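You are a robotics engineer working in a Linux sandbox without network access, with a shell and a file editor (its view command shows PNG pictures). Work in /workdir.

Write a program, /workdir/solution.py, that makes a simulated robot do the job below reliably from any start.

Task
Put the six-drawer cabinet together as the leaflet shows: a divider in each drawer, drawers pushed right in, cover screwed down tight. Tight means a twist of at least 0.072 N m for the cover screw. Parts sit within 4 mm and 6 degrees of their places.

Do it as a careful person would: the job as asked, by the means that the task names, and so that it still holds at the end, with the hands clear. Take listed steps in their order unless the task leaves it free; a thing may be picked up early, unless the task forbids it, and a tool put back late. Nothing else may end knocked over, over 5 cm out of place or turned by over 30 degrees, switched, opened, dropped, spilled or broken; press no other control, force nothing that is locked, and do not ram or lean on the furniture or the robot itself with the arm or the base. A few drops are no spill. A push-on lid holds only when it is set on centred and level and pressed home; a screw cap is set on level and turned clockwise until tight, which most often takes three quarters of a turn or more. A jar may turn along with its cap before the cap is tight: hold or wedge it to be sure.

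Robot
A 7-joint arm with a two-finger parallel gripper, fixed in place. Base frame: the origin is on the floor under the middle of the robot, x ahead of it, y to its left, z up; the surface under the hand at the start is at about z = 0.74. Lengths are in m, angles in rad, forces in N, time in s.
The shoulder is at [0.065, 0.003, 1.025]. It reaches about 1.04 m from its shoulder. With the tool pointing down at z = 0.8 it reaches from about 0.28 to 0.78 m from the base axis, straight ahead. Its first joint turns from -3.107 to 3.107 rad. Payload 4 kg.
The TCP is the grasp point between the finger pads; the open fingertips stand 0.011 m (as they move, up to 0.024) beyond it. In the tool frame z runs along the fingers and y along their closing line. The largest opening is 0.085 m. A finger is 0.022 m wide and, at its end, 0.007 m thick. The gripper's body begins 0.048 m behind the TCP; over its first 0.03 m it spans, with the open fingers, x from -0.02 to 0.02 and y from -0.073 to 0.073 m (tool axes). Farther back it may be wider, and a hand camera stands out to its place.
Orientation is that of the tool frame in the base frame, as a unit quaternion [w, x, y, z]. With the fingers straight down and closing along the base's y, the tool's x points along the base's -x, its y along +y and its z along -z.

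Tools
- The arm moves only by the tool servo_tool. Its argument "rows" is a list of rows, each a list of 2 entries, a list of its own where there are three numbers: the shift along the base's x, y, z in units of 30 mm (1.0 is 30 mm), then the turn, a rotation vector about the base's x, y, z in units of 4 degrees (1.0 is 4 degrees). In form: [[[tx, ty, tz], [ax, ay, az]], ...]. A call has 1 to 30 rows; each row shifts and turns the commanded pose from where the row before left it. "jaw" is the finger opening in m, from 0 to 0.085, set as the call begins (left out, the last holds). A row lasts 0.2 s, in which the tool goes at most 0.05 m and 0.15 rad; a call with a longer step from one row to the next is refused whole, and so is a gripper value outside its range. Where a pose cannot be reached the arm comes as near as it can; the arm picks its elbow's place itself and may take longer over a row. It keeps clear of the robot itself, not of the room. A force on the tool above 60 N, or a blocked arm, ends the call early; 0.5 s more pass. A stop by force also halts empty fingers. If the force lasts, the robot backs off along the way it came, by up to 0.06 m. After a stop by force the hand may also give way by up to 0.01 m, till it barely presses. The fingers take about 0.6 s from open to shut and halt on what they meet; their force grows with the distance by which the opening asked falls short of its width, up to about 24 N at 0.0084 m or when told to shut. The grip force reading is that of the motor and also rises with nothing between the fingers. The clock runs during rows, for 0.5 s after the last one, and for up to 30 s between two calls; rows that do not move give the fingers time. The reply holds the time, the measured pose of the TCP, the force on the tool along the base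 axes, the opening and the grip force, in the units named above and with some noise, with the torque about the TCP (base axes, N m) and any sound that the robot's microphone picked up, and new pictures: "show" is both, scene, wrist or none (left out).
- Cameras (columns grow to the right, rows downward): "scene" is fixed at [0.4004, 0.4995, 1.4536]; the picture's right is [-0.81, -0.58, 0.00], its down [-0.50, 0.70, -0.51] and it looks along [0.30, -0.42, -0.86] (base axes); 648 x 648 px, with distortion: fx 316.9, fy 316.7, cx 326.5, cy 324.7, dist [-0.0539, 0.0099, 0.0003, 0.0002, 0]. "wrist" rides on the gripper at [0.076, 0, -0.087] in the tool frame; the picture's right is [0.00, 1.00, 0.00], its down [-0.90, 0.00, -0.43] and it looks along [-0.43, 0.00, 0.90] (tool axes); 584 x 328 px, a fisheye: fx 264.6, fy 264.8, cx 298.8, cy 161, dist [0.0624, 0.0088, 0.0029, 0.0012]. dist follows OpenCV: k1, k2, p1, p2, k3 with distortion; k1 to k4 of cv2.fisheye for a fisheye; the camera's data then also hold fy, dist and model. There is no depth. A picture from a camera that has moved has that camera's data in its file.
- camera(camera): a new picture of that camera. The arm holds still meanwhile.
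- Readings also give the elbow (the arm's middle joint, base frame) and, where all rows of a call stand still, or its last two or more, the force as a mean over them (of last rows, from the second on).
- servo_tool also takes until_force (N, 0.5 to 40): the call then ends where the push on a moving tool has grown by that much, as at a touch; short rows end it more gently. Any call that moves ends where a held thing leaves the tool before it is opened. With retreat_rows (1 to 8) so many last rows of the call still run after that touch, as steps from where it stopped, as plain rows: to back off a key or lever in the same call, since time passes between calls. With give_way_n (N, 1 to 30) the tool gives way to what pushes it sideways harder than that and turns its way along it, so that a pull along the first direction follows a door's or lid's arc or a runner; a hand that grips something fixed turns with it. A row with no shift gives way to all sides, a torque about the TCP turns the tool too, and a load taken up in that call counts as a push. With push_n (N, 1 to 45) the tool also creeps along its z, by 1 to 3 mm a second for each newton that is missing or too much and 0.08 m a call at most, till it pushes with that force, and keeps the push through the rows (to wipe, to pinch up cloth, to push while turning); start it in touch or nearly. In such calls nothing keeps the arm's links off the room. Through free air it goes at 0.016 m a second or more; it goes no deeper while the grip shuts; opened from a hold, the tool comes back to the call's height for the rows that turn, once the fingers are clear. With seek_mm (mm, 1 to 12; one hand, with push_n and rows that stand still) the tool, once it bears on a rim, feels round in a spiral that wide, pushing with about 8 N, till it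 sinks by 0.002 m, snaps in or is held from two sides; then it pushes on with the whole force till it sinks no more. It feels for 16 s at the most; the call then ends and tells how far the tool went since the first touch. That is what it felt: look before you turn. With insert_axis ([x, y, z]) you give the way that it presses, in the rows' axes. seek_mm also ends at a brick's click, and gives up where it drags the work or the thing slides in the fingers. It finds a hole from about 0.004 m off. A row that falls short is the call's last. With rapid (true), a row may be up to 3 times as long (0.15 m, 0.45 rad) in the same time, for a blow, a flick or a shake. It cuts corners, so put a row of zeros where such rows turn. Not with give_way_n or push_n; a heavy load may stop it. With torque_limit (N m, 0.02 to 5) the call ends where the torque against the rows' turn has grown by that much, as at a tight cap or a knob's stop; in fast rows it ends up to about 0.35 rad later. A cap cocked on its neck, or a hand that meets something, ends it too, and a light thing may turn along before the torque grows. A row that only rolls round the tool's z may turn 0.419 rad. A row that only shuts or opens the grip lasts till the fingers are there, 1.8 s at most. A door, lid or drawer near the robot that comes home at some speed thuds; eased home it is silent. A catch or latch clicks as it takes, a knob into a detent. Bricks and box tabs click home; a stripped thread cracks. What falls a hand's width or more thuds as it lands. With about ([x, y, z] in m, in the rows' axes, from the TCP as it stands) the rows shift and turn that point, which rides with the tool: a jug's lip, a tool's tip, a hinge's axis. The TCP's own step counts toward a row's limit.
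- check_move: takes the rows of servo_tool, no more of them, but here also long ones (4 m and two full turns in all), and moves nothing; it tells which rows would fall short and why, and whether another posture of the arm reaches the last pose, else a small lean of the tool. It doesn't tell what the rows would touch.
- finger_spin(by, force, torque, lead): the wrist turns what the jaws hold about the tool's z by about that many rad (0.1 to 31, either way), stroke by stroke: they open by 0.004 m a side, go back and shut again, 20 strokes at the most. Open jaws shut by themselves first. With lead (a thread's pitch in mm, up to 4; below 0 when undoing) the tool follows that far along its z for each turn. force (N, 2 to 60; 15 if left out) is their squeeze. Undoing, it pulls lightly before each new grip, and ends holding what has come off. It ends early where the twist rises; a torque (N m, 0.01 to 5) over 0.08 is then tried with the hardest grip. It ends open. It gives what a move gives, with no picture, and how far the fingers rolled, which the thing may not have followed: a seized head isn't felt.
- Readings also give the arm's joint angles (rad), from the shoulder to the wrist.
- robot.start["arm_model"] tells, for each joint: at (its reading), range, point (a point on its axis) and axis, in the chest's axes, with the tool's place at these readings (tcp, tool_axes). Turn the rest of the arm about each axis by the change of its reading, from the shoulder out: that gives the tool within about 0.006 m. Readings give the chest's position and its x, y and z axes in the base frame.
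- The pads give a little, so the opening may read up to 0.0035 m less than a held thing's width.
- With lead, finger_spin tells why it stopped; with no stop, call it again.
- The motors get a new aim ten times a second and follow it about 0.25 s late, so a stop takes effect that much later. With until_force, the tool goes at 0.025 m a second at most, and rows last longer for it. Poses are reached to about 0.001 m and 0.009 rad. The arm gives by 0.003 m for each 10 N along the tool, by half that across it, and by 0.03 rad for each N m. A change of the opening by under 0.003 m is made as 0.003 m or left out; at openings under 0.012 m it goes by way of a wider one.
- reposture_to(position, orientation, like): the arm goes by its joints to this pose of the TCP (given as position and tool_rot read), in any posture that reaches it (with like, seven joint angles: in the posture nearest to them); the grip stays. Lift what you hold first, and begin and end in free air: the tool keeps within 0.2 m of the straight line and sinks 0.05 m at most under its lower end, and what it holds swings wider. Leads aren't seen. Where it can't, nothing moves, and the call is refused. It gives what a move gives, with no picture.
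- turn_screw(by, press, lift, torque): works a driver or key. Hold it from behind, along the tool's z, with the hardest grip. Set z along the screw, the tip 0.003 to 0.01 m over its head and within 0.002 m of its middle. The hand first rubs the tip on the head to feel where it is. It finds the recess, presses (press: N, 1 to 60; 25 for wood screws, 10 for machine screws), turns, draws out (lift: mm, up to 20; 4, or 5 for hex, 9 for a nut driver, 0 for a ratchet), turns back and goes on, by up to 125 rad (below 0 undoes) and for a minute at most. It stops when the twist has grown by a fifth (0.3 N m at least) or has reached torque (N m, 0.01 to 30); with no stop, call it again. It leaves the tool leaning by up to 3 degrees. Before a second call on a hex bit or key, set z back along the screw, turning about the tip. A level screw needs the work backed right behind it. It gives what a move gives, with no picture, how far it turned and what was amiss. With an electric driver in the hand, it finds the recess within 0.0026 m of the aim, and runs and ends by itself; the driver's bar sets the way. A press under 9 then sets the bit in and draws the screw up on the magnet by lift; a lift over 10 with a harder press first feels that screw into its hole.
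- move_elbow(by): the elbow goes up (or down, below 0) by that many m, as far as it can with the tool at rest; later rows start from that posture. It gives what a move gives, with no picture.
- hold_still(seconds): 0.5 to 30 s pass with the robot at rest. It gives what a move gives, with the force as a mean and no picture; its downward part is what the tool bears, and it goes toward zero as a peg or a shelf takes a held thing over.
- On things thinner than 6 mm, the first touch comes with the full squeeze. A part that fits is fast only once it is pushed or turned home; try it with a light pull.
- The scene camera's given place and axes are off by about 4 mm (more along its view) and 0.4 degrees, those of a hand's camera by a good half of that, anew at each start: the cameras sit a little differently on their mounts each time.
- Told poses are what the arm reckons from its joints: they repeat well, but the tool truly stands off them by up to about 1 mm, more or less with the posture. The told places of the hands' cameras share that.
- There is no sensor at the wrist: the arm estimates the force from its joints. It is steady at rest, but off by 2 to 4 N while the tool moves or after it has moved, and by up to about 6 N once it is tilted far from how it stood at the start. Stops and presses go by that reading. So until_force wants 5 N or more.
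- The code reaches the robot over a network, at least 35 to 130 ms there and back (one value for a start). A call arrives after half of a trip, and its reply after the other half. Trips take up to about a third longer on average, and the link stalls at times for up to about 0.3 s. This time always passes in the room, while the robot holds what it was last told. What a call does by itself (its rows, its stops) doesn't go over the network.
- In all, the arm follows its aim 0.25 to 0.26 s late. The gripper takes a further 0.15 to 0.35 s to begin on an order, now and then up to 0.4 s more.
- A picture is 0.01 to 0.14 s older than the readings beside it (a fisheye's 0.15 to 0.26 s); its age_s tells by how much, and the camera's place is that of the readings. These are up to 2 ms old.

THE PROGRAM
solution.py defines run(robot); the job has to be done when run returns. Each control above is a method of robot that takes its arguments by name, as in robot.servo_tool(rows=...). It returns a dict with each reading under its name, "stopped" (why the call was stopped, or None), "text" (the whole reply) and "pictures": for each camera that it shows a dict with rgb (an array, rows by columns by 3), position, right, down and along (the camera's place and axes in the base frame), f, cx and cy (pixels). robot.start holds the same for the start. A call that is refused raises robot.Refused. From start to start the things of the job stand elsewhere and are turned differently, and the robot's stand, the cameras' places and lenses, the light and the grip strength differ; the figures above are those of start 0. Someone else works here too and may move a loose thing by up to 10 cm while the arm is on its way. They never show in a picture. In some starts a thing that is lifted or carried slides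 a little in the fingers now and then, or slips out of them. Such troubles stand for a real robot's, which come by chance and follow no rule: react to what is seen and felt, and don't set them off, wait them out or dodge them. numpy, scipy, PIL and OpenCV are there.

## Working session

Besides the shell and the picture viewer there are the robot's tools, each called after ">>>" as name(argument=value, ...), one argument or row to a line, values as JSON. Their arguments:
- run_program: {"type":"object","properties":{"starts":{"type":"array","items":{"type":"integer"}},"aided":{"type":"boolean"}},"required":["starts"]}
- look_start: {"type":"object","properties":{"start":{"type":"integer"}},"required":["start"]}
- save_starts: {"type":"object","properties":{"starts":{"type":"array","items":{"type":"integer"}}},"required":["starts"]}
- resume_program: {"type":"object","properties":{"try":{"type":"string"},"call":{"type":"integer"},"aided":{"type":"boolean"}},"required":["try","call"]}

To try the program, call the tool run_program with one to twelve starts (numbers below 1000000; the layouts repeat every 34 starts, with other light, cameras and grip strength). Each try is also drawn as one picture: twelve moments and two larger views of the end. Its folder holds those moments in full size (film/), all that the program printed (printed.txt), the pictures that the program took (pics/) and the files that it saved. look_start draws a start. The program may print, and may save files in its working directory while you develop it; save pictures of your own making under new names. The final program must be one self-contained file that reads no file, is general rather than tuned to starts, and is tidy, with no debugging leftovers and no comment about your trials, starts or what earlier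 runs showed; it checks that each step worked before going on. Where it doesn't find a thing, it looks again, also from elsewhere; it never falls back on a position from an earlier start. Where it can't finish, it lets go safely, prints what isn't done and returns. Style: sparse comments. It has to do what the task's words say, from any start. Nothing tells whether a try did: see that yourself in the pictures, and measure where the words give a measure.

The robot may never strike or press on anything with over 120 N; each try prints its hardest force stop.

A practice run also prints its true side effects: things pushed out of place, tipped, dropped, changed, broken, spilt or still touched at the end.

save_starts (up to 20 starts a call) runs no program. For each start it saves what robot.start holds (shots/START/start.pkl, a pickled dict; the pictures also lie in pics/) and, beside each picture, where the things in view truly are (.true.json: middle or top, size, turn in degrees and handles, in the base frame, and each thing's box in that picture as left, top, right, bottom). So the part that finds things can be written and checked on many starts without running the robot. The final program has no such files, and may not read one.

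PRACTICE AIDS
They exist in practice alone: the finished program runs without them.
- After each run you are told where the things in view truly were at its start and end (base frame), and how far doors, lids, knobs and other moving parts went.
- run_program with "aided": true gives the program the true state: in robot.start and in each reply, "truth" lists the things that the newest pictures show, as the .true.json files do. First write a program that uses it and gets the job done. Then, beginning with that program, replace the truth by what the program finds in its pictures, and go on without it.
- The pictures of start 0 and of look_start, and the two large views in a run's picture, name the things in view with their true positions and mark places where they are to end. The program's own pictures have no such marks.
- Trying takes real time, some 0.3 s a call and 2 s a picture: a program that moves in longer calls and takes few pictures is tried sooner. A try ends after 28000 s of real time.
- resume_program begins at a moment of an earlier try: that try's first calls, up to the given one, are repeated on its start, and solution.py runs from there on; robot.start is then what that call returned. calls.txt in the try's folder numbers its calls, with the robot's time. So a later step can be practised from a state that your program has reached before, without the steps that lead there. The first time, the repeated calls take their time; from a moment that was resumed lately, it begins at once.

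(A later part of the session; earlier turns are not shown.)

```bash
cd /workdir && cat src/f_cell.py
```

```text
# ---------------------------------------------------------------- looking, taking and putting

class Mishap(Exception):
    """A step did not go as meant."""


class Slid(Mishap):
    """A part is not held as planned, but nothing else is amiss."""


def handful(ways, count, *ranks):
    """The cheapest ways whose grips suit a stance of each rank: so many, no two of one sort, or else all."""
    sorts = {}
    for way in sorted(ways, key=lambda way: way[0]):
        sort = way[1].sort if count else way[1]
        if sort not in sorts and all(any(way[1].suits(stance, 0) for stance in stances) for stances in ranks):
            sorts[sort] = way
    return list(sorts.values())[:count]


class Bench:
    """The arm with its camera, and what is known of the things on the table."""

    def __init__(self, robot):
        self.robot, self.arm = robot, Arm(robot)
        self.mount, self.height = MOUNT, 0.74
        self.tone, self.plan, self.room, self.clutter, self.fixtures = None, None, None, None, None
        self.offsets = itertools.cycle((0, 9, -9))
        self.frame, rack, stand = Part('frame'), Part('rack'), Part('stand')
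        self.kit = [self.frame, Part('cover')] + [Part(colour + ' drawer') for colour in ('blue', 'yellow') for _ in BAYS]
        self.kit += [rack, stand, Part('shelf'), Part('back panel', shift(z=0.005), stand)]
        self.kit += [Part('divider', shift(0, y * MM, 0.005), rack) for y in SLOTS]
        self.parts, self.worked = [], np.zeros((0, 1, 2), np.int32)
        self.held, self.hold, self.grip, self.span, self.origin = None, None, None, None, None

    def named(self, name):
        return [part for part in self.parts if part.name == name]

    def near(self, part):
        return [other for other in self.parts if other is not part and np.linalg.norm(other.centre - part.centre) < 0.3]

    def move(self, *goals, **options):
        arrived = self.arm.move(*goals, **options)
        part = self.held
        if part:
            part.move_to(self.arm.tool @ self.hold)
            if self.arm.width < 0.4 * self.span:
                self.held = None
                self.lose(part, 'has slipped out')
        return arrived

    def lose(self, part, why):
        part.rest_on(None)
        part.fallen = True
        raise Mishap('the %s %s' % (part.name, why))

    def go(self, *goals, **options):
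        if not self.move(*goals, **options):
            why = self.arm.stopped
            self.move(*self.arm.way_back(), pace=0.02)
            raise Mishap('the arm was stopped: %s' % why)

    def look(self, *goals, **options):
        self.go(*goals, rest=2, show='wrist', **options)
        return self.view()

    def view(self):
        return View(self.arm.reply, self.mount)

    def route(self, goal):
        """A way over everything on the table; a held part goes no higher than that needs."""
        if not self.held:
            return self.arm.route(goal, lambda T: self.height + 0.22 - T[2, 3])
        points = np.r_[hand(self.grip.width)[1][::5], apply(self.hold, self.held.shape.points[::5])]
        top = max(apply(part.pose, part.shape.corners)[:, 2].max() for part in self.parts if part is not self.held)

        def rise(T):
            need = max(top, self.height + 0.09) + 0.022 - apply(T, points)[:, 2].min()
            while self.clutter.query(apply(shift(z=max(0, need)) @ T, points), distance_upper_bound=0.02)[0].min() < 1:
                need = max(0, need) + 0.02
            return need

        return self.arm.route(goal, rise)

    def camera_at(self, at, yaw, pitch):
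        R = turn(z=yaw) @ turn(y=pitch * DEG) @ DOWN
        return self.arm.within_reach(pose(at - R[:3, :3] @ MOUNT[:3, 3]) @ R)

    def eye_on(self, point, distance, swing=0, pitch=20, above=-8):
        """A tool pose that shows a point so many degrees above the picture's middle, swung from the easiest side."""
        yaw = np.pi + self.arm.kin.polar(point)[1] + swing * DEG
        along = (turn(z=yaw) @ turn(y=(pitch + above) * DEG) @ DOWN @ MOUNT)[:3, 2]
        T = self.camera_at(point - distance * along, yaw, pitch)
        return T if pitch <= 0 or self.arm.kin.strain(T) < 0.9 else self.eye_on(point, distance, swing, pitch - 5, above)

    def scan(self):
        """Pictures of the whole table from high up, each time from other places."""
        views, offset = [], next(self.offsets)
        for bearing, radius, pitch in [(-35, 0.54, 30), (-10, 0.58, 35), (15, 0.58, 35), (38, 0.6, 37), (60, 0.54, 28),
                                       (65, 0.38, 16), (35, 0.48, 22), (20, 0.36, 15), (0, 0.48, 22), (-25, 0.38, 16)]:
            bearing = (bearing + offset) * DEG
            at = np.r_[self.arm.kin.shoulder[:2] + radius * np.array([np.cos(bearing), np.sin(bearing)]), self.height + 0.4]
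            goal = self.camera_at(at, np.pi + bearing, pitch)
            if not views:
                self.straighten(goal)
            views.append(self.look(goal, jaw=0.085))
        if self.tone is None:
            self.tone = table_tone(views)
        self.plan = Plan(views, self.height, self.tone)

    def straighten(self, goal):
        """Goes to a high pose and brings the elbow up there."""
        if self.arm.tool[2, 3] < self.height + 0.28:
            self.go(*self.route(goal))
        if np.abs(self.arm.joints - self.arm.kin.joints(self.arm.tool))[[0, 2]].max() > 0.5:
            self.arm.reposture(goal)

    def spot(self, shape, T, doubt):
        """Fits a standing shape to the pictures of the plan that show most of it; gives its pose and a score."""
        corners = apply(T, shape.corners)
        views = sorted(self.plan.views, key=lambda view: (-view.shows(corners, self.parts).sum(), gap(view.camera, T)[0]))
        T, share, _ = fit(shape, T, views[:4], doubt, others=self.parts)
        return T, share * min(1, 0.3 + self.plan.bare_round(shape, T))

    def find(self, part):
        """Looks in the plan for a part, with what it bears: first where it was, then wherever its colours show."""
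        kind, shape = part.kind, part.whole()
        size, middle = kind.foot[:2, 1] - kind.foot[:2, 0], kind.foot[:2].mean(1)
        T, score = self.spot(shape, part.pose, slack(5, 5, 0, rz=3)) if part.pose[2, 3] else (None, 0)
        if 0 < score < 0.52:
            nudged, merit = self.spot(shape, part.pose, slack(18, 18, 0, rz=6))
            T, score = (nudged, merit) if merit > score + 0.04 else (T, score)
        if score < 0.42:
            for place in self.plan.oblongs({rider.kind.colour for rider in part.family()}, kind.levels, size, 6):
                if any(other.shape.covers(apply(inv(other.pose), place[None, :3, 3]))[0] for other in self.parts):
                    continue
                for along, half in itertools.product((0, -0.022, 0.022), [np.eye(4)] + [ABOUT] * (kind.shape is RACK)):
                    if score < 0.52 or half is ABOUT and not along:
                        guess = place @ half @ shift(*np.eye(2)[size.argmax()] * along - middle)
                        T, score = max((T, score), self.spot(shape, guess, slack(14, 14, 0, rz=8)), key=lambda r: r[1])
                if score > 0.52:
                    break
            if score > 0.3 and kind.shape in (FRAME, DRAWER) and facing(shape, T, self.plan.views, self.parts) < 0:
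                T = T @ ABOUT
        if score > 0.33:
            # A long part looks much the same one bay or slot along.
            step = np.eye(2)[size.argmax()] * (0.057 if kind.shape is SHELF else 0.034)
            beside = [self.spot(shape, T @ shift(*way * step), slack(*3 + 250 * step, 0, rz=2)) for way in (-1, 1)]
            T, score = max([(T, score)] + [(place, merit - 0.04) for place, merit in beside], key=lambda r: r[1])
            part.move_to(T)
            self.parts += part.family()
        return score

    def examine(self, part, spot, far_views=()):
        """Looks closely for a part that may lie anyhow near a spot; tells whether it is there."""
        self.parts = [other for other in self.parts if other not in part.family()]
        views = self.eyes_on(spot, 0.13 + np.linalg.norm(part.shape.high - part.shape.low) * 0.8, 4)
        T, merit = locate(part, views, list(far_views), spot, self.plan, self.parts)
        if merit < 0.5:
            return False
        centre = pose(apply(T, part.shape.centre))
        level = nudge(T, np.r_[0, 0, 0, np.cross(T[:3, :3] @ np.round(T[2, :3]), UP)], centre)
        level = shift(z=self.height - apply(level, part.shape.corners)[:, 2].min()) @ level
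        part.fallen = True
        if np.abs(T[2, :3]).max() > 0.98 and np.abs(apply(level - T, part.shape.corners)).max() < 2 * MM:
            T = fit(part.shape, level, views, slack(1.5, 1.5, 0, rz=2), centre, self.parts)[0]
            part.fallen = bool(part.kind.holder) or T[2, 2] < 0.9
        for holder in self.named(part.kind.holder):
            along = apply(inv(holder.pose), centre[:3, 3])[0]
            for seat in (holder.pose @ shift(along) @ seat for seat in SEATS[holder.name]):
                if abs(along) < 0.02 and part.shape.apart(seat, T) < 0.004:
                    T, part.fallen = seat, False
                    part.rest_on(holder)
        part.move_to(T)
        self.parts += part.family()
        return True

    def hunt(self, part):
        self.parts = [other for other in self.parts if other not in part.family()]
        self.clutter = self.plan.clutter(self.parts)
        spots = list(self.plan.strays(part, self.parts, self.fixtures or cKDTree([UP]), self.workplace(0.14))[:3])
        if part.fallen:
            spots.insert(1, np.r_[part.centre[:2], self.height + 0.03])
        return any(self.examine(part, spot, self.plan.views) for spot in spots)

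    def workplace(self, margin):
        """The cells within the margin of the area where parts have stood."""
        for part in self.parts:
            corners = (apply(part.pose, part.shape.corners)[:, :2] - GRID[0, 0]) / CELL
            self.worked = cv2.convexHull(np.concatenate([self.worked, np.int32(corners[:, None, ::-1])]))
        if not len(self.worked):
            raise Mishap('no part is to be seen')
        outside = cv2.fillConvexPoly(np.ones(GRID.shape[:2], np.uint8), self.worked, 0)
        return cv2.distanceTransform(outside, cv2.DIST_L2, 5) < margin / CELL

    def survey(self):
        """Locates all parts anew, and calibrates the camera on them whenever the frame has a new place."""
        self.scan()
        fallen = [part for part in self.kit if part.fallen]
        standing = [part for part in self.kit if not part.base and not part.fallen]
        self.parts = [part for part in self.parts if part.root() not in fallen]
        fallen = [part for part in fallen if self.hunt(part)]
        before, self.parts = self.frame.pose, [part for root in fallen for part in root.family()]
        for part in standing:
            self.find(part)
        if self.frame in self.parts and gap(before, self.frame.pose)[0] > 0.01:
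            close = [self.look(*self.route(self.eye_on(self.frame.centre, 0.27, swing, pitch)))
                     for swing, pitch in ((-110, 10), (-40, 25), (40, 25), (110, 10))]
            self.mount, self.height = calibrate(self.plan.views + close, self.parts, self.mount, self.height)
            for part in self.parts:
                if part.shape in (FRAME, DRAWER) and part in standing:
                    views = close if part is self.frame else close + self.plan.views
                    if facing(part.whole(), part.pose, views, self.near(part)) < 0:
                        part.move_to(part.pose @ ABOUT)
            self.plan = Plan(self.plan.views, self.height, self.tone)
            for part in standing:
                if part not in self.parts:
                    self.find(part)
        self.room = ndimage.binary_dilation(self.plan.top, iterations=10) & self.workplace(0.25) | self.workplace(0.1)
        self.room |= np.linalg.norm(GRID - self.arm.kin.shoulder[:2], axis=2) < 0.4
        for part in standing:
            if part not in self.parts and part.kind.grips:
                self.hunt(part)
        self.clutter = self.plan.clutter(self.parts)
        self.fixtures = self.fixtures or self.clutter

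    def clash(self, T, width, part=None):
        """How much the hand at this pose would run into parts other than this one, or into space not seen to be free."""
        points = apply(T, hand(width)[1])
        hits, close = sum((contacts(other.shape, inv(other.pose) @ T, width, (-0.8 * MM, 2.5 * MM)) for other in self.parts
                           if other is not part and np.linalg.norm(other.centre - T[:3, 3]) < 0.4), np.zeros(2))
        hits += np.sum((points[:, 2] < self.height - MM) | ~self.room[cells_under(points)])
        unknown = np.sum(self.clutter.query(points, distance_upper_bound=0.012)[0] < 1)
        return (3 * (hits > 0) + 0.05 * hits + 0.5 * (close > 0) + min(0.02 * close, 0.5)
                + 0.7 * (unknown > 0) + 0.02 * unknown)

    def strain(self, T):
        return max(self.arm.kin.strain(T), self.arm.kin.strain(shift(z=0.06) @ T))

    def roll(self, T):
        return abs(self.arm.kin.joints(T)[6])

    def eyes_on(self, point, distance, count=2):
        """Clear pictures of a point from different sides, as near as there is room."""
        options, chosen = [], []
        for far, swing, pitch in itertools.product((0, 0.04, 0.08, 0.13), range(-135, 136, 45), (-35, -12, 10)):
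            T = self.eye_on(point, distance + far, swing, pitch, 9)
            eye = apply(T, self.mount[:3, 3])
            hidden = any(hides(part.shape.boxes, apply(inv(part.pose), eye), apply(inv(part.pose), [point + 0.005 * UP]))[0]
                         for part in self.parts if part.shape is not SCREW)
            clash = self.clash(shift(z=-0.015) @ T, 0.05)
            cost = 10 * far + 2 * self.arm.kin.strain(T) ** 2 + 2 * hidden + 2 * clash
            right, down, ahead = apply(inv(T @ self.mount), point)
            framed = abs(right) < 0.8 * ahead and abs(down + 0.1 * ahead) < 0.35 * ahead
            if framed and self.arm.kin.strain(T) < 1 and clash < 3:
                options.append((cost + abs(pitch) / 80, unit(eye - point), T))
        if not options:
            raise Mishap('there is no room to look closely')
        while len(chosen) < count:
            chosen.append(min(options, key=lambda option: option[0]
                              - 3 * min([np.linalg.norm(option[1] - other[1]) for other in chosen], default=0)))
        tour = sorted((option[2] for option in chosen), key=self.arm.kin.winding)
        return [self.look(*self.route(T), jaw=0.05) for T in tour]

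    def ways_to(self, part, seats):
        """The grips that can bring a part to one of its seats, as (cost, grip, seat)."""
        ways = []
        for grip in part.kind.grips:
            costs = []
            for seat in seats:
                end = seat @ grip.pose
                if part.shape is SCREW:
< truncated lines 275-473 >
....back_off()

    def tool_for(self, place):
        return place @ inv(self.hold)

    def approach(self, base, seat, depth, from_afar=True):
        """Brings the held part to just over a seat (a pose on the base) that it enters from so high up, measuring both."""
        def over(rise):
            return self.tool_for(base.pose @ shift(z=rise) @ seat)

        part = self.held
        clear = max(depth + 0.035, self.height + 0.104 - (base.pose @ seat)[2, 3] if base.root() is self.frame else 0)
        above = over(clear)
        if part.shape is COVER:
            # The cover hides the frame unless it is turned across it.
            above = min((above @ turn(z=side * np.pi / 2) for side in (-1, 1)), key=self.roll)
        view = self.look(*(self.route(above) if from_afar else []), above)
        self.measure_held(view)
        self.measure(base, view, slack(5, 5, 0.5, rz=3))
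        view = self.look(over(clear), over(depth + 0.005), pace=0.01, until_force=8)
        self.measure_held(view, part.shape is PANEL)
        if part.shape is not COVER:
            self.measure(base, view, slack(2, 2, 0.5, rz=1.5))

    def insert(self, base, seat, depth):
        """Lowers the held part straight into its seat."""
        def over(rise, x=0.0, y=0.0):
            return self.tool_for(base.pose @ shift(x, y, rise) @ seat)

        def proud():
            self.measure_held(self.look(), False)
            return (apply(part.pose, foot) - apply(base.pose @ seat, foot))[:, 2].max()

        part = self.held
        foot = part.shape.corners[np.argsort(apply(seat, part.shape.corners)[:, 2])[:4]]
        for attempt, (x, y) in enumerate(np.array([(0, 0), (0, 0), (0, 0.7), (1, 0), (-1, 0), (0, -0.7)]) * MM):
            self.approach(base, seat, depth, not attempt)
            self.go(over(depth + 0.0025, x, y))
            self.arm.settle(over(depth + 0.0025, x, y), apply(self.hold, foot), 0.55 * MM)
            self.move(shift(z=-min(0.0085, depth + 0.004)) @ self.arm.aim, pace=0.002, until_force=6)
            if proud() < depth - 0.0025:
                self.move(over(0.0005, x, y), pace=0.004, until_force=7)
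                # A divider may have slid down in the fingers unseen; this deep, it can only stand on the floor.
                if proud() < (0.011 if part.shape is DIVIDER else 0.003):
                    return
            self.go(shift(z=max(0, over(depth + 0.005)[2, 3] - self.arm.aim[2, 3])) @ self.arm.aim, pace=0.008)
        raise Mishap('the %s does not go in' % part.name)

    def hook_in(self, frame, seat, depth):
        """Lowers the panel end by end: one corner enters with room to spare and is led to its wall, the other follows."""
        def over(side, rise, out, back, tilt=0):
            corner = shift(side * PANEL.high[0], 0, seat[2, 3])
            lean = corner @ turn(y=side * tilt * DEG) @ inv(corner)
            return self.tool_for(frame.pose @ shift(side * out * MM, back * MM, rise) @ lean @ seat)

        self.approach(frame, seat, depth)
        camera = apply(inv(frame.pose) @ self.arm.tool, MOUNT[:3, 3])
        side = min((-1, 1), key=lambda side: self.strain(over(side, depth, 0, 0, 4)) + side * camera[0])
        self.go(over(side, depth + 0.004, -3, -1.5, 4), pace=0.004)
        if self.move(over(side, depth - 0.004, -3, -1.5, 4), pace=0.002, until_force=6):
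            self.go(over(side, depth - 0.004, 1.2, -1.5, 4), pace=0.002)
            if self.move(over(side, depth - 0.005, 1.2, -1.5), pace=0.002, until_force=7):
                # Once in, it keeps to the lips behind it, clear of the partitions.
                self.move(over(side, depth - 0.015, 0, 0.5), over(side, 0.0005, 0, 1), pace=0.004, until_force=7)
        if (self.arm.tool - over(side, 0, 0, 0))[2, 3] > 0.016:
            self.go(shift(z=depth + 0.03 + (over(side, 0, 0, 0) - self.arm.aim)[2, 3]) @ self.arm.aim, pace=0.008)
            raise Mishap('the back panel does not go in')

    def set_down(self, place):
        self.measure_held(self.look(*self.route(self.tool_for(shift(z=0.05) @ place))))
        self.go(self.tool_for(shift(z=0.01) @ place), pace=0.005, until_force=8)
        self.move(self.tool_for(shift(z=-0.0005) @ place), pace=0.002, until_force=6)
        part = self.held
        self.release(None)
        part.move_to(place)

    def holder_for(self, part, rank):
        return next(iter(self.named(part.kind.holder)), None) if rank + 1 < len(part.kind.stances) else None

    def free(self, part, shadow=0.012):
        """The cells of the workplace that nothing takes up but this part, which hides the table so far round it."""
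        free = np.all([self.plan.share(['table'], [z]) > 0.5 for z in (0.003, 0.009)], 0)
        free |= footprint(part.shape, part.pose, shadow)
        for other in self.parts:
            if other not in part.family():
                free &= ~footprint(other.shape, other.pose, 0.004)
        return free & (self.workplace(0.02) & self.plan.top
                       | self.workplace(0.15) & ndimage.binary_erosion(self.plan.top, iterations=10))

    def places(self, part, rank):
        """Free places for a part in the stances of this rank, each after its distance, the nearest first."""
        holder, stances, found = self.holder_for(part, rank), part.kind.stances[rank], []
        if holder:
            slots = [seat[1, 3] for seat in SEATS[holder.name]
                     if all(gap(holder.pose @ seat, other.pose)[0] > 0.015 for other in holder.load)]
            return [(0, holder.pose @ shift(0, y, TOPS[holder.name]) @ half @ stance)
                    for y in slots for half in (np.eye(4), ABOUT) for stance in stances]
        free = self.free(part)
        xy = np.stack(np.meshgrid(*[np.arange(-36, 37) * CELL] * 2, indexing='ij'), -1)
        step = {FRAME: 2, SHELF: 3, COVER: 3}.get(part.shape, 5)
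        for stance, swing in itertools.product(stances, np.arange(-12, 12) * 15 * DEG):
            half = np.abs(apply(stance, part.shape.corners)[:, :2]).max(0) + 0.018 * (part.shape is SCREW)
            yaw = yaw_of(part.pose @ inv(stance)) + swing
            out = (np.abs(xy @ turn(z=yaw)[:2, :2]) - half).max(2)
            fits, snug = (cv2.filter2D(np.float32(~free), -1, np.float32(out < m))[::step, ::step] for m in (0.004, 0.012))
            turned = flat(0, 0, self.height, yaw) @ stance
            found += [(np.linalg.norm(at - part.centre[:2]) + 0.05 * abs(swing) + 0.15 * tight, shift(*at) @ turned)
                      for at, tight in zip(GRID[::step, ::step][fits < 0.5], snug[fits < 0.5] > 0.5)]
        return sorted(found, key=lambda place: place[0])

    def onward(self, part, rank):
        """The ways from the stances of this rank to those of a better one."""
        ends = [place for lower in range(rank) for _, place in self.places(part, lower)[:100]]
        ways = handful([(grip.cost, grip, None) for grip in pinches(part.kind)], None if part.kind.holder else 60,
                       part.kind.stances[rank], sum(part.kind.stances[:rank], []))
        strains = [min([self.strain(end @ grip.pose) for end in ends if grip.suits(end, self.height)], default=9)
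                   for _, grip, _ in ways]
        return handful([(way[0] + strain, way[1], None) for way, strain in zip(ways, strains) if strain <= 1], 60)

    def fetch(self, part, effort):
        """Moves a part to the best stance that one grip can give it, at a place from where going on takes little effort."""
        starts = [self.choose(part, part.pose, [(grip.cost, grip, None)]) for grip in pinches(part.kind)]
        starts = [(cost + 0.3 * part.tries.count(grip.sort), grip, None) for cost, grip, _ in starts if cost < 3]
        for rank, stances in enumerate(part.kind.stances[:None if part.fallen else 1]):
            usable, best = handful(starts, None if self.holder_for(part, rank) else 8, stances), (9, None, None)
            ways = self.onward(part, rank) if rank and usable else None
            for far, place in self.places(part, rank)[:4000] if usable else ():
                if 3 * far + usable[0][0] + 0.3 + 0.5 * bool(rank) > best[0]:
                    break
                cost, grip, _ = self.choose(part, place, [way for way in usable if way[0] + 3 * far + 0.3 < best[0]])
                if cost < 4 and cost + 3 * far < best[0]:
                    cost += 3 * far + (self.choose(part, place, ways)[0] if rank else effort(place))
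                    best = min(best, (cost, grip, place), key=lambda option: option[0])
            if best[1]:
                part.tries.append(best[1].sort)
                return self.transfer(part, rank, *best[1:])
        if part.kind.grips and not part.base and apply(part.pose, part.shape.corners)[:, 2].min() < self.height + 0.008:
            ways = [(grip.cost, grip, None) for grip in pinches(part.kind)]
            if starts or not self.slide(lambda: self.choose(part, part.pose, ways)[0]):
                self.drag(part)
        self.lose(part, 'cannot be taken')

    def roomy(self, place, spare):
        """Whether the arm reaches all over the frame at this place."""
        points = apply(place, np.array([(-94, 0, 160), (94, 0, 160), (-57, -54, 145), (57, -54, 145),
                                        (-22, 52, 175), (22, 52, 175)]) * MM)
        kin = self.arm.kin
        return all(kin.spare(tool_pose(p, 0)) > spare and kin.polar(p)[0] > 0.24 + spare for p in points)

    def slide(self, effort):
        """Draws the cabinet along the table by its cover's handle to where little effort is left; tells whether it did."""
        frame, home, options = self.frame, self.frame.pose, []
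        cover = next((part for part in frame.load if part.shape is COVER), None)
        free = self.free(frame, 0.05)
        free[cells_under(self.clutter.data)] = False
        free |= footprint(FRAME, home, 0.008)
        for far, angle in itertools.product((0.06, 0.1, 0.14), np.arange(16) * np.pi / 8) if cover else ():
            step = far * np.array([np.cos(angle), np.sin(angle), 0])
            if self.roomy(pose(step) @ home, 0.012) and all(free[footprint(FRAME, pose(t * step) @ home, 0.008)].all()
                                                            for t in np.linspace(0.2, 1, 5)):
                frame.move_to(pose(step) @ home)
                options.append((effort() + 3 * far, step))
                frame.move_to(home)
        cost, step = min(options, key=lambda option: option[0], default=(np.inf, None))
        if cost > 3:
            return False
        ways = [(grip.cost + self.strain(pose(step) @ cover.pose @ grip.pose), grip, None) for grip in cover.kind.grips]
        cost, grip, _ = self.choose(cover, cover.pose, ways)
        if cost > 3:
            return False
        view = self.look(*self.route(self.arm.within_reach(cover.pose @ grip.pose @ shift(z=-0.055))), jaw=grip.opening)
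        self.measure(frame, view, slack(5, 5, 0.5, rz=3))
        self.go(cover.pose @ grip.pose @ shift(z=-0.03), cover.pose @ grip.pose, pace=0.005, until_force=8)
        start = self.arm.open(0)['position']
        if abs(self.arm.width - grip.width) < 0.004:
            self.move(pose(step) @ self.arm.aim, pace=0.004, rest=1, until_force=25)
            frame.move_to(pose((self.arm.tool[:3, 3] - start) * [1, 1, 0]) @ frame.pose)
        self.arm.open(grip.opening)
        self.measure(frame, self.back_off(), slack(7, 7, 0.5, rz=3))
        return True

    def drag(self, part):
        """Puts the shut fingers on a part that no grip suits and draws it toward open table."""
        def hindrance(step):
            points = np.concatenate([apply(part.pose, part.shape.skin[::3]) + t * step for t in (0.3, 0.6, 1)])
            hits = sum(inside(other.shape.boxes, apply(inv(other.pose), points), -MM) for other in self.near(part))
            hits = np.mean(hits + (self.clutter.query(points, distance_upper_bound=0.008)[0] < 1))
            end = part.centre + step
            return 20 * hits - 10 * room[cells_under(end[None])][0] + 10 * max(0.08, abs(self.arm.kin.polar(end)[0] - 0.5))

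        room = cv2.distanceTransform(np.uint8(self.free(part)), cv2.DIST_L2, 5) * CELL
        steps = [0.06 * np.array([np.cos(angle), np.sin(angle), 0]) for angle in np.arange(16) * np.pi / 8]
        steps = sorted(((hindrance(step) + 0.3 * part.tries.count(i), i, step) for i, step in enumerate(steps)),
                       key=lambda way: way[0])
        bearing, options = self.arm.kin.polar(part.centre)[1], []
        for at in apply(part.pose, np.r_[[part.shape.centre], part.shape.boxes.mean(2)]):
            column = np.r_[at[:2], self.height] + np.arange(0, 0.2, MM)[:, None] * UP
            top = column[inside(part.shape.boxes, apply(inv(part.pose), column), 0.004)][-1] - 0.004 * UP
            for (cost, i, step), swing, lean in itertools.product(steps[:3], range(-90, 91, 45), (0, 20, 40)):
                T = flat(*top, bearing) @ turn(y=-lean * DEG) @ turn(z=np.pi + swing * DEG) @ DOWN @ shift(z=-fingertip(0))
                clash = max(self.clash(shift(*offset) @ T, 0, part) for offset in (0.03 * UP, 0.002 * UP, 0.002 * UP + step))
                if clash < 3 and self.strain(T) < 1:
                    lever = np.linalg.norm((at - part.centre)[:2])
                    options.append((cost + clash + self.strain(T) + lean / 80 + 20 * lever, i, step, T))
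        if options:
            _, i, step, T = min(options, key=lambda option: option[0])
            part.tries.append(i)
            self.go(*self.route(shift(z=0.03) @ T), jaw=0)
            self.move(shift(z=-0.004) @ T, pace=0.003, until_force=6)
            self.move(shift(*step) @ self.arm.aim, pace=0.003, push_n=8, insert_axis=[0, 0, -1])
            self.move(self.arm.within_reach(shift(z=0.04) @ self.arm.tool), pace=0.01)
            part.move_to(shift(*step) @ part.pose)

    def transfer(self, part, rank, grip, place):
        holder = self.holder_for(part, rank)
        self.take(part, grip)
        if holder:
            seat = inv(holder.pose) @ place
            self.slot_in(holder, seat)
            self.release(None if rank else holder)
        else:
            self.set_down(place)
        part.fallen = bool(rank)
        view = self.back_off(jaw=grip.opening)
        if rank:
            if not self.examine(part, part.centre):
                self.lose(part, 'is not where it was put')
        elif holder:
            part.move_to(holder.pose @ shift(0, apply(seat, part.shape.centre)[1], 0.005))
        else:
            self.measure(part, view, slack(4, 4, 0.5, rz=3))

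    def tidy(self, part):
        """Brings a fallen part back to its proper stance."""
        ways = [(grip.cost, grip, None) for grip in part.kind.grips]
        for _ in range(5):
            if part.fallen:
                self.fetch(part, lambda place: 0 if part.kind.holder else self.choose(part, place, ways)[0])
        if part.fallen:
            raise Mishap('the %s cannot be set upright' % part.name)
```

```bash
cd /workdir && sed -n 272,476p src/f_cell.py
```

```text
            for seat in seats:
                end = seat @ grip.pose
                if part.shape is SCREW:
                    extra = self.clash(end, grip.opening, part)
                else:
                    # From over a side wall the camera would not see into the cabinet.
                    extra = 0.5 * (abs(apply(inv(self.frame.pose) @ end, MOUNT[:3, 3])[0]) > 0.1)
                if self.strain(end) <= 1:
                    costs.append((self.strain(end) + extra + grip.cost + 0.05 * self.roll(end), grip, seat))
            ways += sorted(costs, key=lambda way: way[0])[:1]
        return ways

    def choose(self, part, place, ways):
        """The cheapest of the ways for a part that has this pose."""
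        options = []
        for cost, grip, end in ways:
            start = place @ grip.pose
            if grip.suits(place, self.height) and self.strain(start) <= 1:
                options.append((cost + self.strain(start) + 0.05 * self.roll(start), grip, end))
        best = np.inf, None, None
        for cost, grip, end in sorted(options, key=lambda option: option[0]):
            if cost < best[0]:
                start = place @ grip.pose
                cost += max(self.clash(T, grip.opening, part)
                            for T in (start, start @ shift(z=-0.055), shift(z=0.05) @ start))
                best = min(best, (cost, grip, end), key=lambda option: option[0])
        return best

    def measure(self, part, view, doubt):
        """Fits a standing part to a picture, first as one with all that it is joined to."""
        root = part.root()
        others = [other for other in self.near(root) if other.root() is not root]
        if root.shape is SCREW and not view.shows(root.centre[None], others)[0]:
            return
        if root.shape is SCREW and abs(root.pose[2, 2]) < 0.5 and doubt[0] > 2 * MM:
            doubt = slack(1.5, 1.5, 0, rz=3)
            spot = np.r_[root.centre[:2], root.pose[2, 3] - LYING[2, 3]]
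            guesses = root.pose, lying_screw([view], spot, self.tone, others)[0]
            root.move_to(max(guesses, key=lambda T: fit(SCREW, T, [view], doubt, pose(apply(T, SCREW.centre)), others)[1]))
        guesses = [root.pose @ shift(x) for x in (BAYS if root.shape is SHELF else [0])]
        fits = [fit(root.whole(), T, [view], doubt, pose(apply(T, root.shape.centre)), others) for T in guesses]
        T, share, count = max(fits, key=lambda r: r[1])
        if share < 0.35 or count < 12:
            root.misses += 1
            if root.misses % 2 == 0 and (root.kind.grips or root.shape is STAND and root.load):
                self.lose((root.load or [root])[0], 'is not where it was')
            raise Mishap('the %s is not where it was' % root.name)
        root.move_to(T)
        if root.load:
            self.refine(part, view, slack(1, 1, 0, rz=0.7))

    def align(self, part, views, doubt):
        """Measures a part in each of the pictures, and shifts their cameras so that all agree with the last."""
        places = []
        for view in views:
            self.measure(part, view, doubt)
            places.append(part.pose)
        for view, place in zip(views, places):
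            view.camera, view.tool = (part.pose @ inv(place) @ T for T in (view.camera, view.tool))
        return views

    def refine(self, part, view, doubt):
        T, share, count = fit(part.shape, part.pose, [view], doubt, others=self.near(part))
        if share > 0.4 and count > 15:
            part.move_to(T)
        return share

    def measure_held(self, view, ends=True):
        part, grip = self.held, self.grip
        pivot, edge_on = view.tool @ shift(z=fingertip(grip.width) - 0.008), part.kind.holder and grip.width < 0.004
        if grip.sort and (edge_on or part.shape is SCREW):
            return
        T, others = view.tool @ self.hold, self.near(part)
        if edge_on:
            T, share, count = fit(part.shape, T, [view], slack(0, 1, 0, 0.3, 0, 0.8), pivot, others)
        elif part.shape is SCREW:
            close, wide = (fit(SCREW, T, [view], slack(x, 0.7, 0.5, 1.5, 3), pivot, others) for x in (1.5, 5))
            T, share, count = wide if wide[1] > close[1] + 0.15 else close
        else:
            T, share, count = fit_held(part.shape, T, view, pivot, others)
        if share < 0.3 and count > 12:
            raise Mishap('the %s is not in the hand as meant' % part.name)
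        if edge_on and ends:
            end = plate_end(part, T, view, self.tone)
            if abs(end + (grip.pose @ self.hold)[0, 3] * (part.shape is PANEL)) > 2.3 * MM:
                raise Slid('the %s has slid in the fingers' % part.name)
            T = T @ shift(end * (part.shape is PANEL))
        self.hold = inv(view.tool) @ T
        part.move_to(T)

    def sight(self, part, grip):
        """Goes over a part and makes sure of its pose from there."""
        aside = 0.03 if part.kind.holder and part.base else 0
        if aside and part.shape is PANEL:
            views = self.eyes_on(part.centre, 0.22, 3)
            self.measure(part.base, views[-1], slack(7, 7, 0.5, rz=3))
            part.move_to(fit(PANEL, part.pose, views, slack(12, 1, 0, 1.5, 0, 1), others=self.near(part))[0])
        above = self.arm.within_reach(part.pose @ grip.pose @ shift(0, aside, -0.055))
        view = self.look(*self.route(above), jaw=grip.opening)
        if part.fallen:
            self.refine(part, view, slack(0.5, 0.5, 0.5, 0.3, 0.3, 0.3))
            return
        self.measure(part.base or part, view, slack(7, 7, 0.5, rz=3))
        doubt = slack(8 if part.shape is DIVIDER else 1, 1.2, 0, rz=1.5)
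        if part.base and self.refine(part, view, doubt) < (0.2 if part.shape is SCREW else 0.4):
            self.lose(part, 'is not in its holder')
        if not part.kind.even and facing(part.shape, part.pose, [view], self.near(part)) < -0.1:
            part.move_to(part.pose @ ABOUT)
            raise Slid('the %s faces the other way' % part.name)

    def take(self, part, grip):
        self.sight(part, grip)
        if self.choose(part, part.pose, [(0, grip, None)])[0] >= 3:
            raise Slid('the %s has come to lie awkwardly' % part.name)
        goal, fine = part.pose @ grip.pose, part.shape is SCREW or part.fallen
        self.go(goal @ shift(z=-0.045), goal @ shift(z=-0.03), pace=0.015)
        if fine:
            view = self.look(goal @ shift(z=-0.006), pace=0.005, until_force=8)
            if part.shape is SCREW:
                self.measure(part.base or part, view, slack(1.5, 1.5, 0.3, rz=2))
            goal = part.pose @ grip.pose
            self.go(shift(z=0.002) @ goal)
            self.arm.settle(shift(z=0.002) @ goal, [fingertip(grip.width) * UP], 0.5 * MM)
            goal = shift(z=goal[2, 3] - self.arm.tool[2, 3]) @ self.arm.aim
        arrived = self.move(goal, pace=0.002 if fine else 0.005, rest=1, until_force=8)
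        if not arrived and gap(goal, self.arm.tool)[0] > 2.5 * MM:
            raise Mishap('the fingers meet something at the %s' % part.name)
        if arrived and part.shape is SCREW and grip.sort:
            self.move(shift(z=-0.003) @ goal, pace=0.001, until_force=5)
        self.arm.open(0, 'wrist')
        view = self.view()
        self.held, self.hold, self.grip, self.span = part, inv(view.tool) @ part.pose, grip, self.arm.width
        self.hold[1, 3] = inv(grip.pose)[1, 3]
        # A screw that is merely to be moved may swing round as the fingers shut.
        least = 0.003 if part.shape is SCREW and grip.sort else max(0.5 * grip.width, grip.width - 0.004)
        try:
            if not least < self.span < grip.width + 0.002:
                raise Mishap('the fingers have missed the %s' % part.name)
            self.measure_held(view, False)
        except Mishap as mishap:
            self.release(part.base)
            part.misses += 1
            if part.kind.grips:
                self.lose(part, 'is not taken')
            raise mishap
        self.origin = part.base and (part.base, inv(part.base.pose) @ part.pose)
        part.rest_on(None)
        self.go(shift(z=0.035) @ self.arm.aim, pace=0.008)

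    def release(self, base):
        self.arm.open(self.grip.opening - 0.003)
        self.held.rest_on(base)
        self.held = None

    def back_off(self, **options):
        return self.look(self.arm.within_reach(self.arm.aim @ shift(z=-0.055)), pace=0.015, **options)

    def slot_in(self, holder, seat):
        """Lowers the held plate into a slot of its holder, feeling for the slot if it bears on the rim."""
        def over(rise):
            return self.tool_for(holder.pose @ shift(z=rise) @ seat)

        def proud():
            return (self.arm.tool - over(0))[2, 3]

        depth = TOPS[holder.name] - apply(seat, self.held.shape.corners)[:, 2].min()
        for attempt in range(3):
            view = self.look(*([] if attempt else self.route(over(depth + 0.045))), over(depth + 0.045))
            self.measure_held(view, False)
            self.measure(holder, view, slack(7, 7, 0.5, rz=3))
            self.measure(holder, self.look(over(depth + 0.017), pace=0.01), slack(2, 2, 0.5, rz=1))
            self.move(over(depth + 0.007), pace=0.005, until_force=8)
            self.arm.settle(over(depth + 0.007), [self.hold[:3, 3]], 0.4 * MM)
            self.move(shift(z=-depth - 0.008) @ self.arm.aim, pace=0.003, until_force=7)
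            if proud() > 0.0025:
                self.move(rest=3, push_n=8, seek_mm=2.5, insert_axis=[0, 0, -1])
            if proud() < 0.7 * depth:
                return
        raise Mishap('the %s does not go into its holder' % self.held.name)

    def put_back(self):
        """Returns a plate to its holder, where it settles level."""
        part, (holder, seat), self.origin = self.held, self.origin, None
        self.slot_in(holder, seat)
        self.release(holder)
        part.move_to(holder.pose @ seat)
        self.back_off()

    def lay_down(self):
        """Lowers whatever the hand holds on to bare table, however it is held."""
        part, goal = self.held, self.arm.aim
        for _, place in self.places(part, len(part.kind.stances) - 1):
            T = pose((apply(place, part.shape.centre) - part.centre) * [1, 1, 0]) @ self.arm.aim
            T = shift(z=self.height + MM - apply(T, hand(self.grip.width)[1])[:, 2].min()) @ T
            if self.strain(T) + self.clash(T, self.grip.opening, part) < 0.8:
                goal = T
                self.go(*self.route(goal)[:-1])
                break
        self.move(goal, pace=0.005, until_force=6)
        self.release(None)
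        part.fallen = True
        self.back_off()

    def tool_for(self, place):
        return place @ inv(self.hold)
```

```bash
cd /workdir && cat src/g_job.py
```

```text
# ---------------------------------------------------------------- the job

class Job(Bench):
    def __init__(self, robot):
        super().__init__(robot)
        self.step, self.due, self.hauls = 'finding the parts', None, 0
        self.screw, self.tight, self.offered, self.blanks, self.searches = Part('screw'), [], set(), [], 0

    def recover(self, trouble):
        """Frees the hand, finds out how things stand, and sets fallen parts right."""
        if self.held and self.held.kind.holder and self.origin:
            self.put_back()
        elif self.held:
            self.lay_down()
        elif self.arm.tool[2, 3] < self.height + 0.15:
            self.move(self.arm.within_reach(self.arm.aim @ shift(z=-0.04)), pace=0.01)
        self.screw.rest_on(None)
        self.parts = [part for part in self.parts if part is not self.screw]
        if not isinstance(trouble, Slid):
            self.survey()
        if self.due:
            self.adopt(*self.due)
        for part in sorted(self.parts, key=lambda part: -part.centre[2]):
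            self.tidy(part)

    def adopt(self, part, base, seat):
        """Counts a part as fitted if it has dropped right into the seat that it was bound for."""
        place = base.pose @ seat
        if part.fallen and {part, base} <= set(self.parts) and part.shape.apart(place, part.pose) < 0.0028:
            halves = [np.eye(4)] + [ABOUT] * part.kind.even
            if part.kind.holder or any(gap(place @ half, part.pose)[1] < 0.1 for half in halves):
                part.fallen = False
                part.move_to(place)
                part.rest_on(base)

    def bring_frame(self):
        """Moves the empty frame nearer if the arm would not reach all over it."""
        if self.hauls < 3 and not self.frame.load and not self.roomy(self.frame.pose, 0.012):
            self.hauls += 1
            self.fetch(self.frame, lambda T: 0 if self.roomy(T, 0.025) else 1 if self.roomy(T, 0.015) else np.inf)

    def pick(self, loose, base, seats):
        """Takes the handiest of the loose parts so that it can go to one of the seats on the base; gives that seat."""
        ways = self.ways_to(loose[0], [base.pose @ seat for seat in seats])
        ways = [(cost, grip, inv(base.pose) @ end) for cost, grip, end in ways]
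        for _ in range(3 * bool(ways)):
            cost, grip, seat, part = min(((*self.choose(part, part.pose, ways), part) for part in loose),
                                         key=lambda option: (option[0], self.arm.kin.polar(option[3].centre)[0]))
            if cost < 3:
                self.take(part, grip)
                return seat
            if part.shape is not SCREW:
                self.survey()
            least = min([way[0] for way in ways if way[1].suits(part.kind.stances[0][0], 0)], default=0)
            self.fetch(part, lambda place: 3 * (self.choose(part, place, ways)[0] - least))
        raise Mishap('the %s cannot be taken' % loose[0].name)

    def install(self, name, base, meant, depth, push=0):
        for part in base.load:
            if part.name == name and gap(base.pose @ meant, part.pose)[0] < 0.025:
                return part
        self.step = 'fitting a %s into the %s' % (name, base.name)
        loose = [part for part in self.named(name) if not part.fitted]
        if not loose or base not in self.parts:
            raise Mishap('no %s is to be seen' % (base.name if loose else name))
        self.bring_frame()
        seat = self.pick(loose, base, [meant] + [meant @ ABOUT] * KINDS[name].even)
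        part = self.held
        self.due = (part, base, shift(y=push) @ meant) if part.shape is not COVER else None
        (self.hook_in if part.shape is PANEL else self.insert)(base, seat, depth)
        if push:
            home = base.pose @ shift(y=push + OVERTRAVEL, z=0.0005) @ seat
            self.move(self.tool_for(home), pace=0.002, rest=1, until_force=6)
        self.release(base)
        part.move_to(base.pose @ shift(y=push) @ meant)
        view = self.look(shift(z=0.05) @ self.arm.aim, pace=0.015)
        self.measure(base, view, slack(2, 2, 0.5, rz=1.5))
        if self.refine(part, view, slack(1.5, 3, 0, rz=1.5)) < 0.35:
            self.lose(part, 'does not sit right')
        return part

    def check_panel(self, panel):
        """Looks at the panel from its sides: from above, one that stands high looks much the same."""
        views = self.eyes_on(panel.centre + 0.03 * UP, 0.22, 3)
        self.measure(self.frame, views[-1], slack(5, 5, 0.5, rz=3))
        T, share, _ = fit(PANEL, panel.pose, views, slack(1, 1.5, 10, 1, 5, 0.5), others=self.near(panel))
        if share < 0.45 or PANEL.apart(T, panel.pose) > 0.005:
            self.lose(panel, 'does not sit right')

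    def fill(self, name, base, floor):
        """Fits a row of drawers, each right back to the panel, and then their dividers."""
        y = DRAWER_HOME - (inv(self.frame.pose) @ base.pose)[1, 3]
        drawers = [self.install(name, base, shift(x, y - 0.0042, floor), 0.034, 0.0042) for x in BAYS]
        for drawer in drawers:
            self.install('divider', drawer, shift(z=0.0033), 0.0287)
        return drawers

    def push_in(self, drawer):
        """Pushes a drawer home by its front wall or, where that is covered, by its knob."""
        def easiest():
            ways = [(grip, drawer.pose @ shift(y=out + OVERTRAVEL + STAND_OFF * (grip in NUDGES)) @ grip.pose)
                    for grip in drawer.kind.grips + NUDGES]
            return self.choose(drawer, drawer.pose,
                               [(grip.cost + 3 * (self.clash(end, grip.width, drawer) >= 3), grip, end) for grip, end in ways])

        out = self.standing_out(drawer)
        if easiest()[0] >= 3:
            self.slide(lambda: easiest()[0])
        cost, grip, end = easiest()
        if cost < 3:
            start = drawer.pose @ grip.pose
            self.go(*self.route(self.arm.within_reach(start @ shift(z=-0.055))), jaw=grip.opening)
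            self.go(start @ shift(z=-0.025), start, pace=0.005, until_force=8)
            self.arm.open(0)
            self.move(end @ inv(start) @ self.arm.aim, pace=0.002, rest=1, until_force=7)
            drawer.move_to(drawer.pose @ shift(y=out))
            if grip in NUDGES:
                self.go(start, pace=0.004)
            self.arm.open(grip.opening)
            self.back_off()

    def standing_out(self, drawer):
        return DRAWER_HOME - (inv(self.frame.pose) @ drawer.pose)[1, 3]

    def inspect(self, drawers):
        """Looks a row over before it is covered: dividers in place, drawers right in."""
        for leeway in (0.0017, 0.0022, 0.003):
            views = self.eyes_on(drawers[1].centre, 0.22)
            self.measure(self.frame, views[-1], slack(5, 5, 0.5, rz=3))
            for drawer in drawers:
                for part in drawer.family():
                    doubt = slack(1.5, 12, 0, rz=2) if part is drawer else slack(1, 1, 0, rz=1)
                    T, share, _ = fit(part.shape, part.pose, views, doubt, others=self.near(part))
                    if share < 0.35:
                        self.lose(part, 'is out of its place')
                    part.move_to(T)
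            out = [drawer for drawer in drawers if self.standing_out(drawer) > leeway]
            if not out:
                return
            for drawer in out:
                self.push_in(drawer)
        raise Mishap('a drawer does not go right in')

    def front_views(self):
        goals = [self.arm.within_reach(self.frame.pose @ flat(0, -0.07, 0.165, yaw * DEG) @ DOWN)
                 for yaw in (90, 60, 120, 75, 105, 45, 135)]
        goals = sorted(goals, key=lambda T: max(0.8, self.arm.kin.strain(T)) + self.clash(T, 0.085))[:3]
        views = [self.look(*self.route(T), jaw=0.085) for T in sorted(goals, key=self.arm.kin.winding)]
        return self.align(self.frame, views, slack(5, 5, 0.5, rz=3))

    def check_front(self):
        """Looks at the knobs of the finished cabinet, since a jolt may have brought drawers out again."""
        self.step = 'pushing the drawers right in'
        drawers = sorted((part for part in self.frame.family() if part.shape is DRAWER), key=lambda part: -part.pose[2, 3])
        for leeway in (0.002, 0.0025, 0.003, 0.003):
            views = self.front_views()
            for drawer in drawers:
                fits = [fit(KNOB, drawer.pose @ shift(y=self.standing_out(drawer) - out), views, slack(1.5, 2.5, 0.2),
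                            others=self.near(drawer)) for out in np.arange(0, 0.04, 0.003)]
                drawer.move_to(max(fits, key=lambda r: r[1] * r[2] / (r[2] + 10))[0])
            out = [drawer for drawer in drawers if self.standing_out(drawer) > leeway]
            if not out:
                return
            for drawer in out:
                self.push_in(drawer)
        raise Mishap('a drawer does not go right in')

    def left_at(self, cover, hole):
        """The pose and holder of a screw that has come to lean in this hole or to lie beside it; None if there is none."""
        views = self.align(cover, self.eyes_on(apply(cover.pose @ hole, 0.005 * UP), 0.14, 4), slack(5, 5, 0.5, rz=3))
        T, share = screw_askew(views, cover.pose @ hole, [cover])
        if share > 0.42:
            return T, cover
        for y in (0, -0.028, 0.028):
            T = screw_near(views, apply(cover.pose @ hole, (0, y, 0)), self.tone, self.parts)
            if T is not None:
                return T, None

    def find_screw(self):
        """The pose of a loose screw and its holder: one that stands in the rack, or else one that lies somewhere."""
        for rack in self.named('rack'):
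            views = self.eyes_on(apply(rack.pose, (0, 0.127, 0.02)), 0.18)
            self.measure(rack, views[-1], slack(5, 5, 0.5, rz=3))
            for x in (-0.018, 0.018):
                T, share = screw_in_hole(views, rack.pose @ shift(x, 0.127, 0.0062))
                top = apply(T, [(0.002 * np.cos(a), 0.002 * np.sin(a), 0.0175) for a in range(6)])
                if share > 0.35 and np.mean([view.colours(top, self.tone) != COLOURS.index('wood') for view in views]) > 0.7:
                    return T, rack
        self.survey()
        if self.searches:
            # It may lie where the cabinet hides the table from afar.
            sides = apply(self.frame.pose, [(0.12, 0, 0), (0, 0.08, 0), (-0.12, 0, 0), (0, -0.08, 0)])
            self.plan = Plan(sum((self.eyes_on(side, 0.3) for side in sides), self.plan.views), self.height, self.tone)
        taken = np.any([footprint(part.shape, part.pose, 0.003) for part in self.parts], 0)
        specks = self.plan.specks('table', 0, taken | ~self.workplace(0.16))
        for part in self.parts:
            if part.name in TOPS:
                z = part.pose[2, 3] + TOPS[part.name] - self.height
                plain = footprint(part.shape, part.pose)
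                if part.shape is COVER:
                    face, handle = (footprint(Shape([[-x, x, -y, y, 0, 9]]), part.pose) for x, y in ((86, 54), (58, 12)))
                    plain = face & ~handle
                specks += [(0.6 * clarity, spot) for clarity, spot in self.plan.specks(part.kind.colour, z, ~plain)]
        specks.sort(key=lambda speck: -speck[0] / 2.5 ** sum(np.linalg.norm(speck[1] - old) < 0.01 for old in self.blanks))
        for _, spot in specks[:6]:
            T = screw_near(self.eyes_on(spot, 0.16), spot, self.tone, self.parts)
            if T is not None:
                return T, None
            self.blanks.append(spot)
        self.searches += 1
        raise Mishap('no screw is to be seen')

    def feel_in(self, cover, seat):
        """Taps the held screw on the cover till its tip sinks into the hole."""
        def over(rise, x=0.0, y=0.0):
            return self.tool_for(cover.pose @ shift(x, y, rise) @ seat)

        screw = self.held
        view = self.look(*self.route(over(0.03)))
        self.measure_held(view)
        self.measure(cover, view, slack(5, 5, 0.5, rz=3))
        # The first tap, beside the hole, tells how far the tip stands out.
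        spiral = [0.4 * np.sqrt(i) * np.array([np.cos(2.4 * i), np.sin(2.4 * i)]) for i in range(16)]
        offsets = [(0, 7), (0, 0), (0, 0)] + spiral
        rise = 0.006
        for tap, (x, y) in enumerate(np.array(offsets) * MM):
            aim = over(rise, x, y) if rise > 0 else over(rise, 0.7 * x, 0.7 * y)
            self.go(shift(z=max(0, aim[2, 3] - self.arm.aim[2, 3])) @ self.arm.aim, aim, pace=0.005)
            if tap:
                self.arm.settle(aim, [self.hold[:3, 3]], 0.3 * MM)
            self.move(shift(z=-rise - 0.0085) @ self.arm.aim, pace=0.001, until_force=5)
            sunk = (cover.pose @ seat)[2, 3] - screw.pose[2, 3]
            if not tap and abs(sunk) > 0.005:
                raise Mishap('the screw has shifted in the fingers')
            if sunk > 0.0053:
                # Let go under load, or drawn back, a screw may jump out.
                return self.go(shift(z=0.8 * max(0, (self.arm.tool - self.arm.aim)[2, 3])) @ self.arm.aim, rest=1)
            # Part way down, the tip stands on the frame beside the thread.
            rise = -0.0025 if tap and sunk > 0.0028 else 0.0016
            if rise > 0 and (not tap or abs(sunk) > 0.001):
                view = self.look()
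                self.measure(cover, view, slack(2, 2, 0.3, rz=1))
                sight = screw.pose[:3, 3] - view.camera[:3, 3]
                T = pose(sight * sunk / sight[2]) @ screw.pose
                pivot = flat(*T[:3, 3], np.arctan2(sight[1], sight[0]))
                T, share, _ = fit(SCREW, T, [view], slack(2.5, 1, 0, 1.5, 5), pivot)
                if share < 0.3:
                    raise Mishap('the screw has shifted in the fingers')
                self.hold = inv(view.tool) @ T
        raise Mishap('the screw does not go in')

    def over_hole(self, cover, hole, rise, swing):
        at = apply(cover.pose, hole[:3, 3])
        return tool_pose(at + rise * UP, np.pi + self.arm.kin.polar(at)[1] + swing * DEG)

    def head_height(self, cover, hole):
        """How high a screw's head tops the cover at this hole; None if none is seen there from any side."""
        for swings in ((80, -80), (-40, 30, 110)):
            goals = [self.arm.within_reach(self.over_hole(cover, hole, 0.045, swing)) for swing in swings]
            views = [self.look(*(self.route(T) if gap(T, self.arm.aim)[0] > 0.05 else [T]), jaw=0.03) for T in goals]
            self.align(cover, views, slack(3, 3, 0.3, rz=1.5))
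            T, share, _ = fit(HEAD, cover.pose @ hole @ shift(z=0.007), views, slack(1.5, 1.5, 5))
            if share > 0.45:
                return (T - cover.pose @ hole)[2, 3]

    def spin(self, cover, hole, rise, **how):
        """Turns the screw with the fingertips so high over the cover; tells whether its twist stopped them."""
        goal = self.over_hole(cover, hole, rise + fingertip(0.0085), -60)
        self.go(shift(z=0.012) @ goal, jaw=0.02)
        self.go(shift(z=0.002) @ goal, pace=0.003, until_force=8)
        self.arm.settle(shift(z=0.002) @ goal, [fingertip(0.0085) * UP], 0.35 * MM)
        self.move(shift(z=goal[2, 3] - self.arm.tool[2, 3]) @ self.arm.aim, pace=0.001, until_force=6)
        stop = self.arm.note(self.robot.finger_spin(**how))['stopped'] or ''
        self.go(shift(z=0.015) @ self.arm.aim, pace=0.008, jaw=0.02)
        if 'nothing' in stop:
            raise Mishap('the fingers have missed the screw')
        return 'twist' in stop or 'too hard' in stop

    def tighten(self, screw, cover, hole):
        """Spins the screw down till its head bears on the cover and the hardest grip has twice failed to turn it on."""
        firm = 0
        for _ in range(14):
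            height = self.head_height(cover, hole)
            if not height:
                self.lose(screw, 'does not stand in its hole')
            if height > 0.0065:
                self.spin(cover, hole, height - 0.005, by=15, lead=0.7, torque=0.1)
            else:
                stuck = self.spin(cover, hole, 0.0005, by=15 if height > 0.0037 else 7, lead=0.05, torque=0.2, force=60)
                firm += height < (0.005 if stuck else 0.0037)
            if firm == 2:
                return
        raise Mishap('the screw does not get tight')

    def screw_in(self, cover, hole):
        if any(gap(screw.pose, cover.pose @ hole)[0] < 0.025 for screw in self.tight):
            return
        self.step, screw, again = 'screwing the cover down', self.screw, hole[0, 3] in self.offered
        if again and self.head_height(cover, hole):
            self.add_screw(cover.pose @ hole, cover)
        else:
            self.add_screw(*(again and self.left_at(cover, hole) or self.find_screw()))
            seat = self.pick([screw], cover, [hole @ turn(z=yaw * DEG) for yaw in range(0, 360, 20)])
            self.offered.add(hole[0, 3])
            self.feel_in(cover, seat)
            self.release(cover)
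            self.go(shift(z=0.02) @ self.arm.aim, pace=0.008)
        screw.pose = cover.pose @ hole @ shift(z=-0.009)
        self.tighten(screw, cover, hole)
        self.tight.append(screw)
        self.screw = Part('screw')

    def add_screw(self, place, holder):
        self.screw.pose, self.screw.fallen = place, False
        self.screw.rest_on(holder)
        self.parts.append(self.screw)

    def assemble(self):
        """Does the leaflet's steps in their order, passing over those that are done."""
        panel = self.install('back panel', self.frame, shift(0, 0.0515, 0.0156), 0.0724)
        if self.frame.load == [panel]:
            self.check_panel(panel)
        base, floor = self.frame, 0.0156
        for drawer, lid, seat, depth in [('blue drawer', 'shelf', shift(0, -0.0025, 0.0498), 0.0382),
                                         ('yellow drawer', 'cover', shift(z=0.086), 0.004)]:
            if not any(part.fitted for part in self.named(lid)):
                self.inspect(self.fill(drawer, base, floor))
            base, floor = self.install(lid, self.frame, seat, depth), 0.0035
        holes = [shift(x, 0, 0.007) for x in (-0.094, 0.094)]
        for hole in sorted(holes, key=lambda hole: -self.arm.kin.polar((base.pose @ hole)[:3, 3])[0]):
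            self.screw_in(base, hole)
        self.check_front()

    def work(self):
        """Assembles, putting things right after each mishap, for as long as it gets on; gives the mishap that ended it."""
        trouble, most, patience = None, -1, 0
        while True:
            try:
                self.recover(trouble)
                return self.assemble()
            except Exception as mishap:
                trouble = mishap.with_traceback(None)
            done = sum(part.fitted for part in self.parts) + len(self.tight)
            most, patience = (done, 25) if done > most else (most, patience - 1)
            if not patience:
                return trouble

    def withdraw(self):
        """Lets go of anything still held and takes the hand clear."""
        middle = self.frame.centre if self.frame in self.parts else np.r_[0.45, 0, self.height]
        for step in (lambda: self.held and self.lay_down(),
                     lambda: self.go(*self.route(self.eye_on(middle, 0.32, 0, 15, 6))[:-1], jaw=0.085)):
            try:
                step()
            except (Mishap, self.robot.Refused) as mishap:
                print('Could not withdraw in good order: %s.' % mishap)


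def run(robot):
    job = Job(robot)
    trouble = job.work()
    job.withdraw()
    if trouble:
        print('Not done: %s and the steps after it; %s.' % (job.step, trouble))
    else:
        print('The cabinet is assembled.')
```

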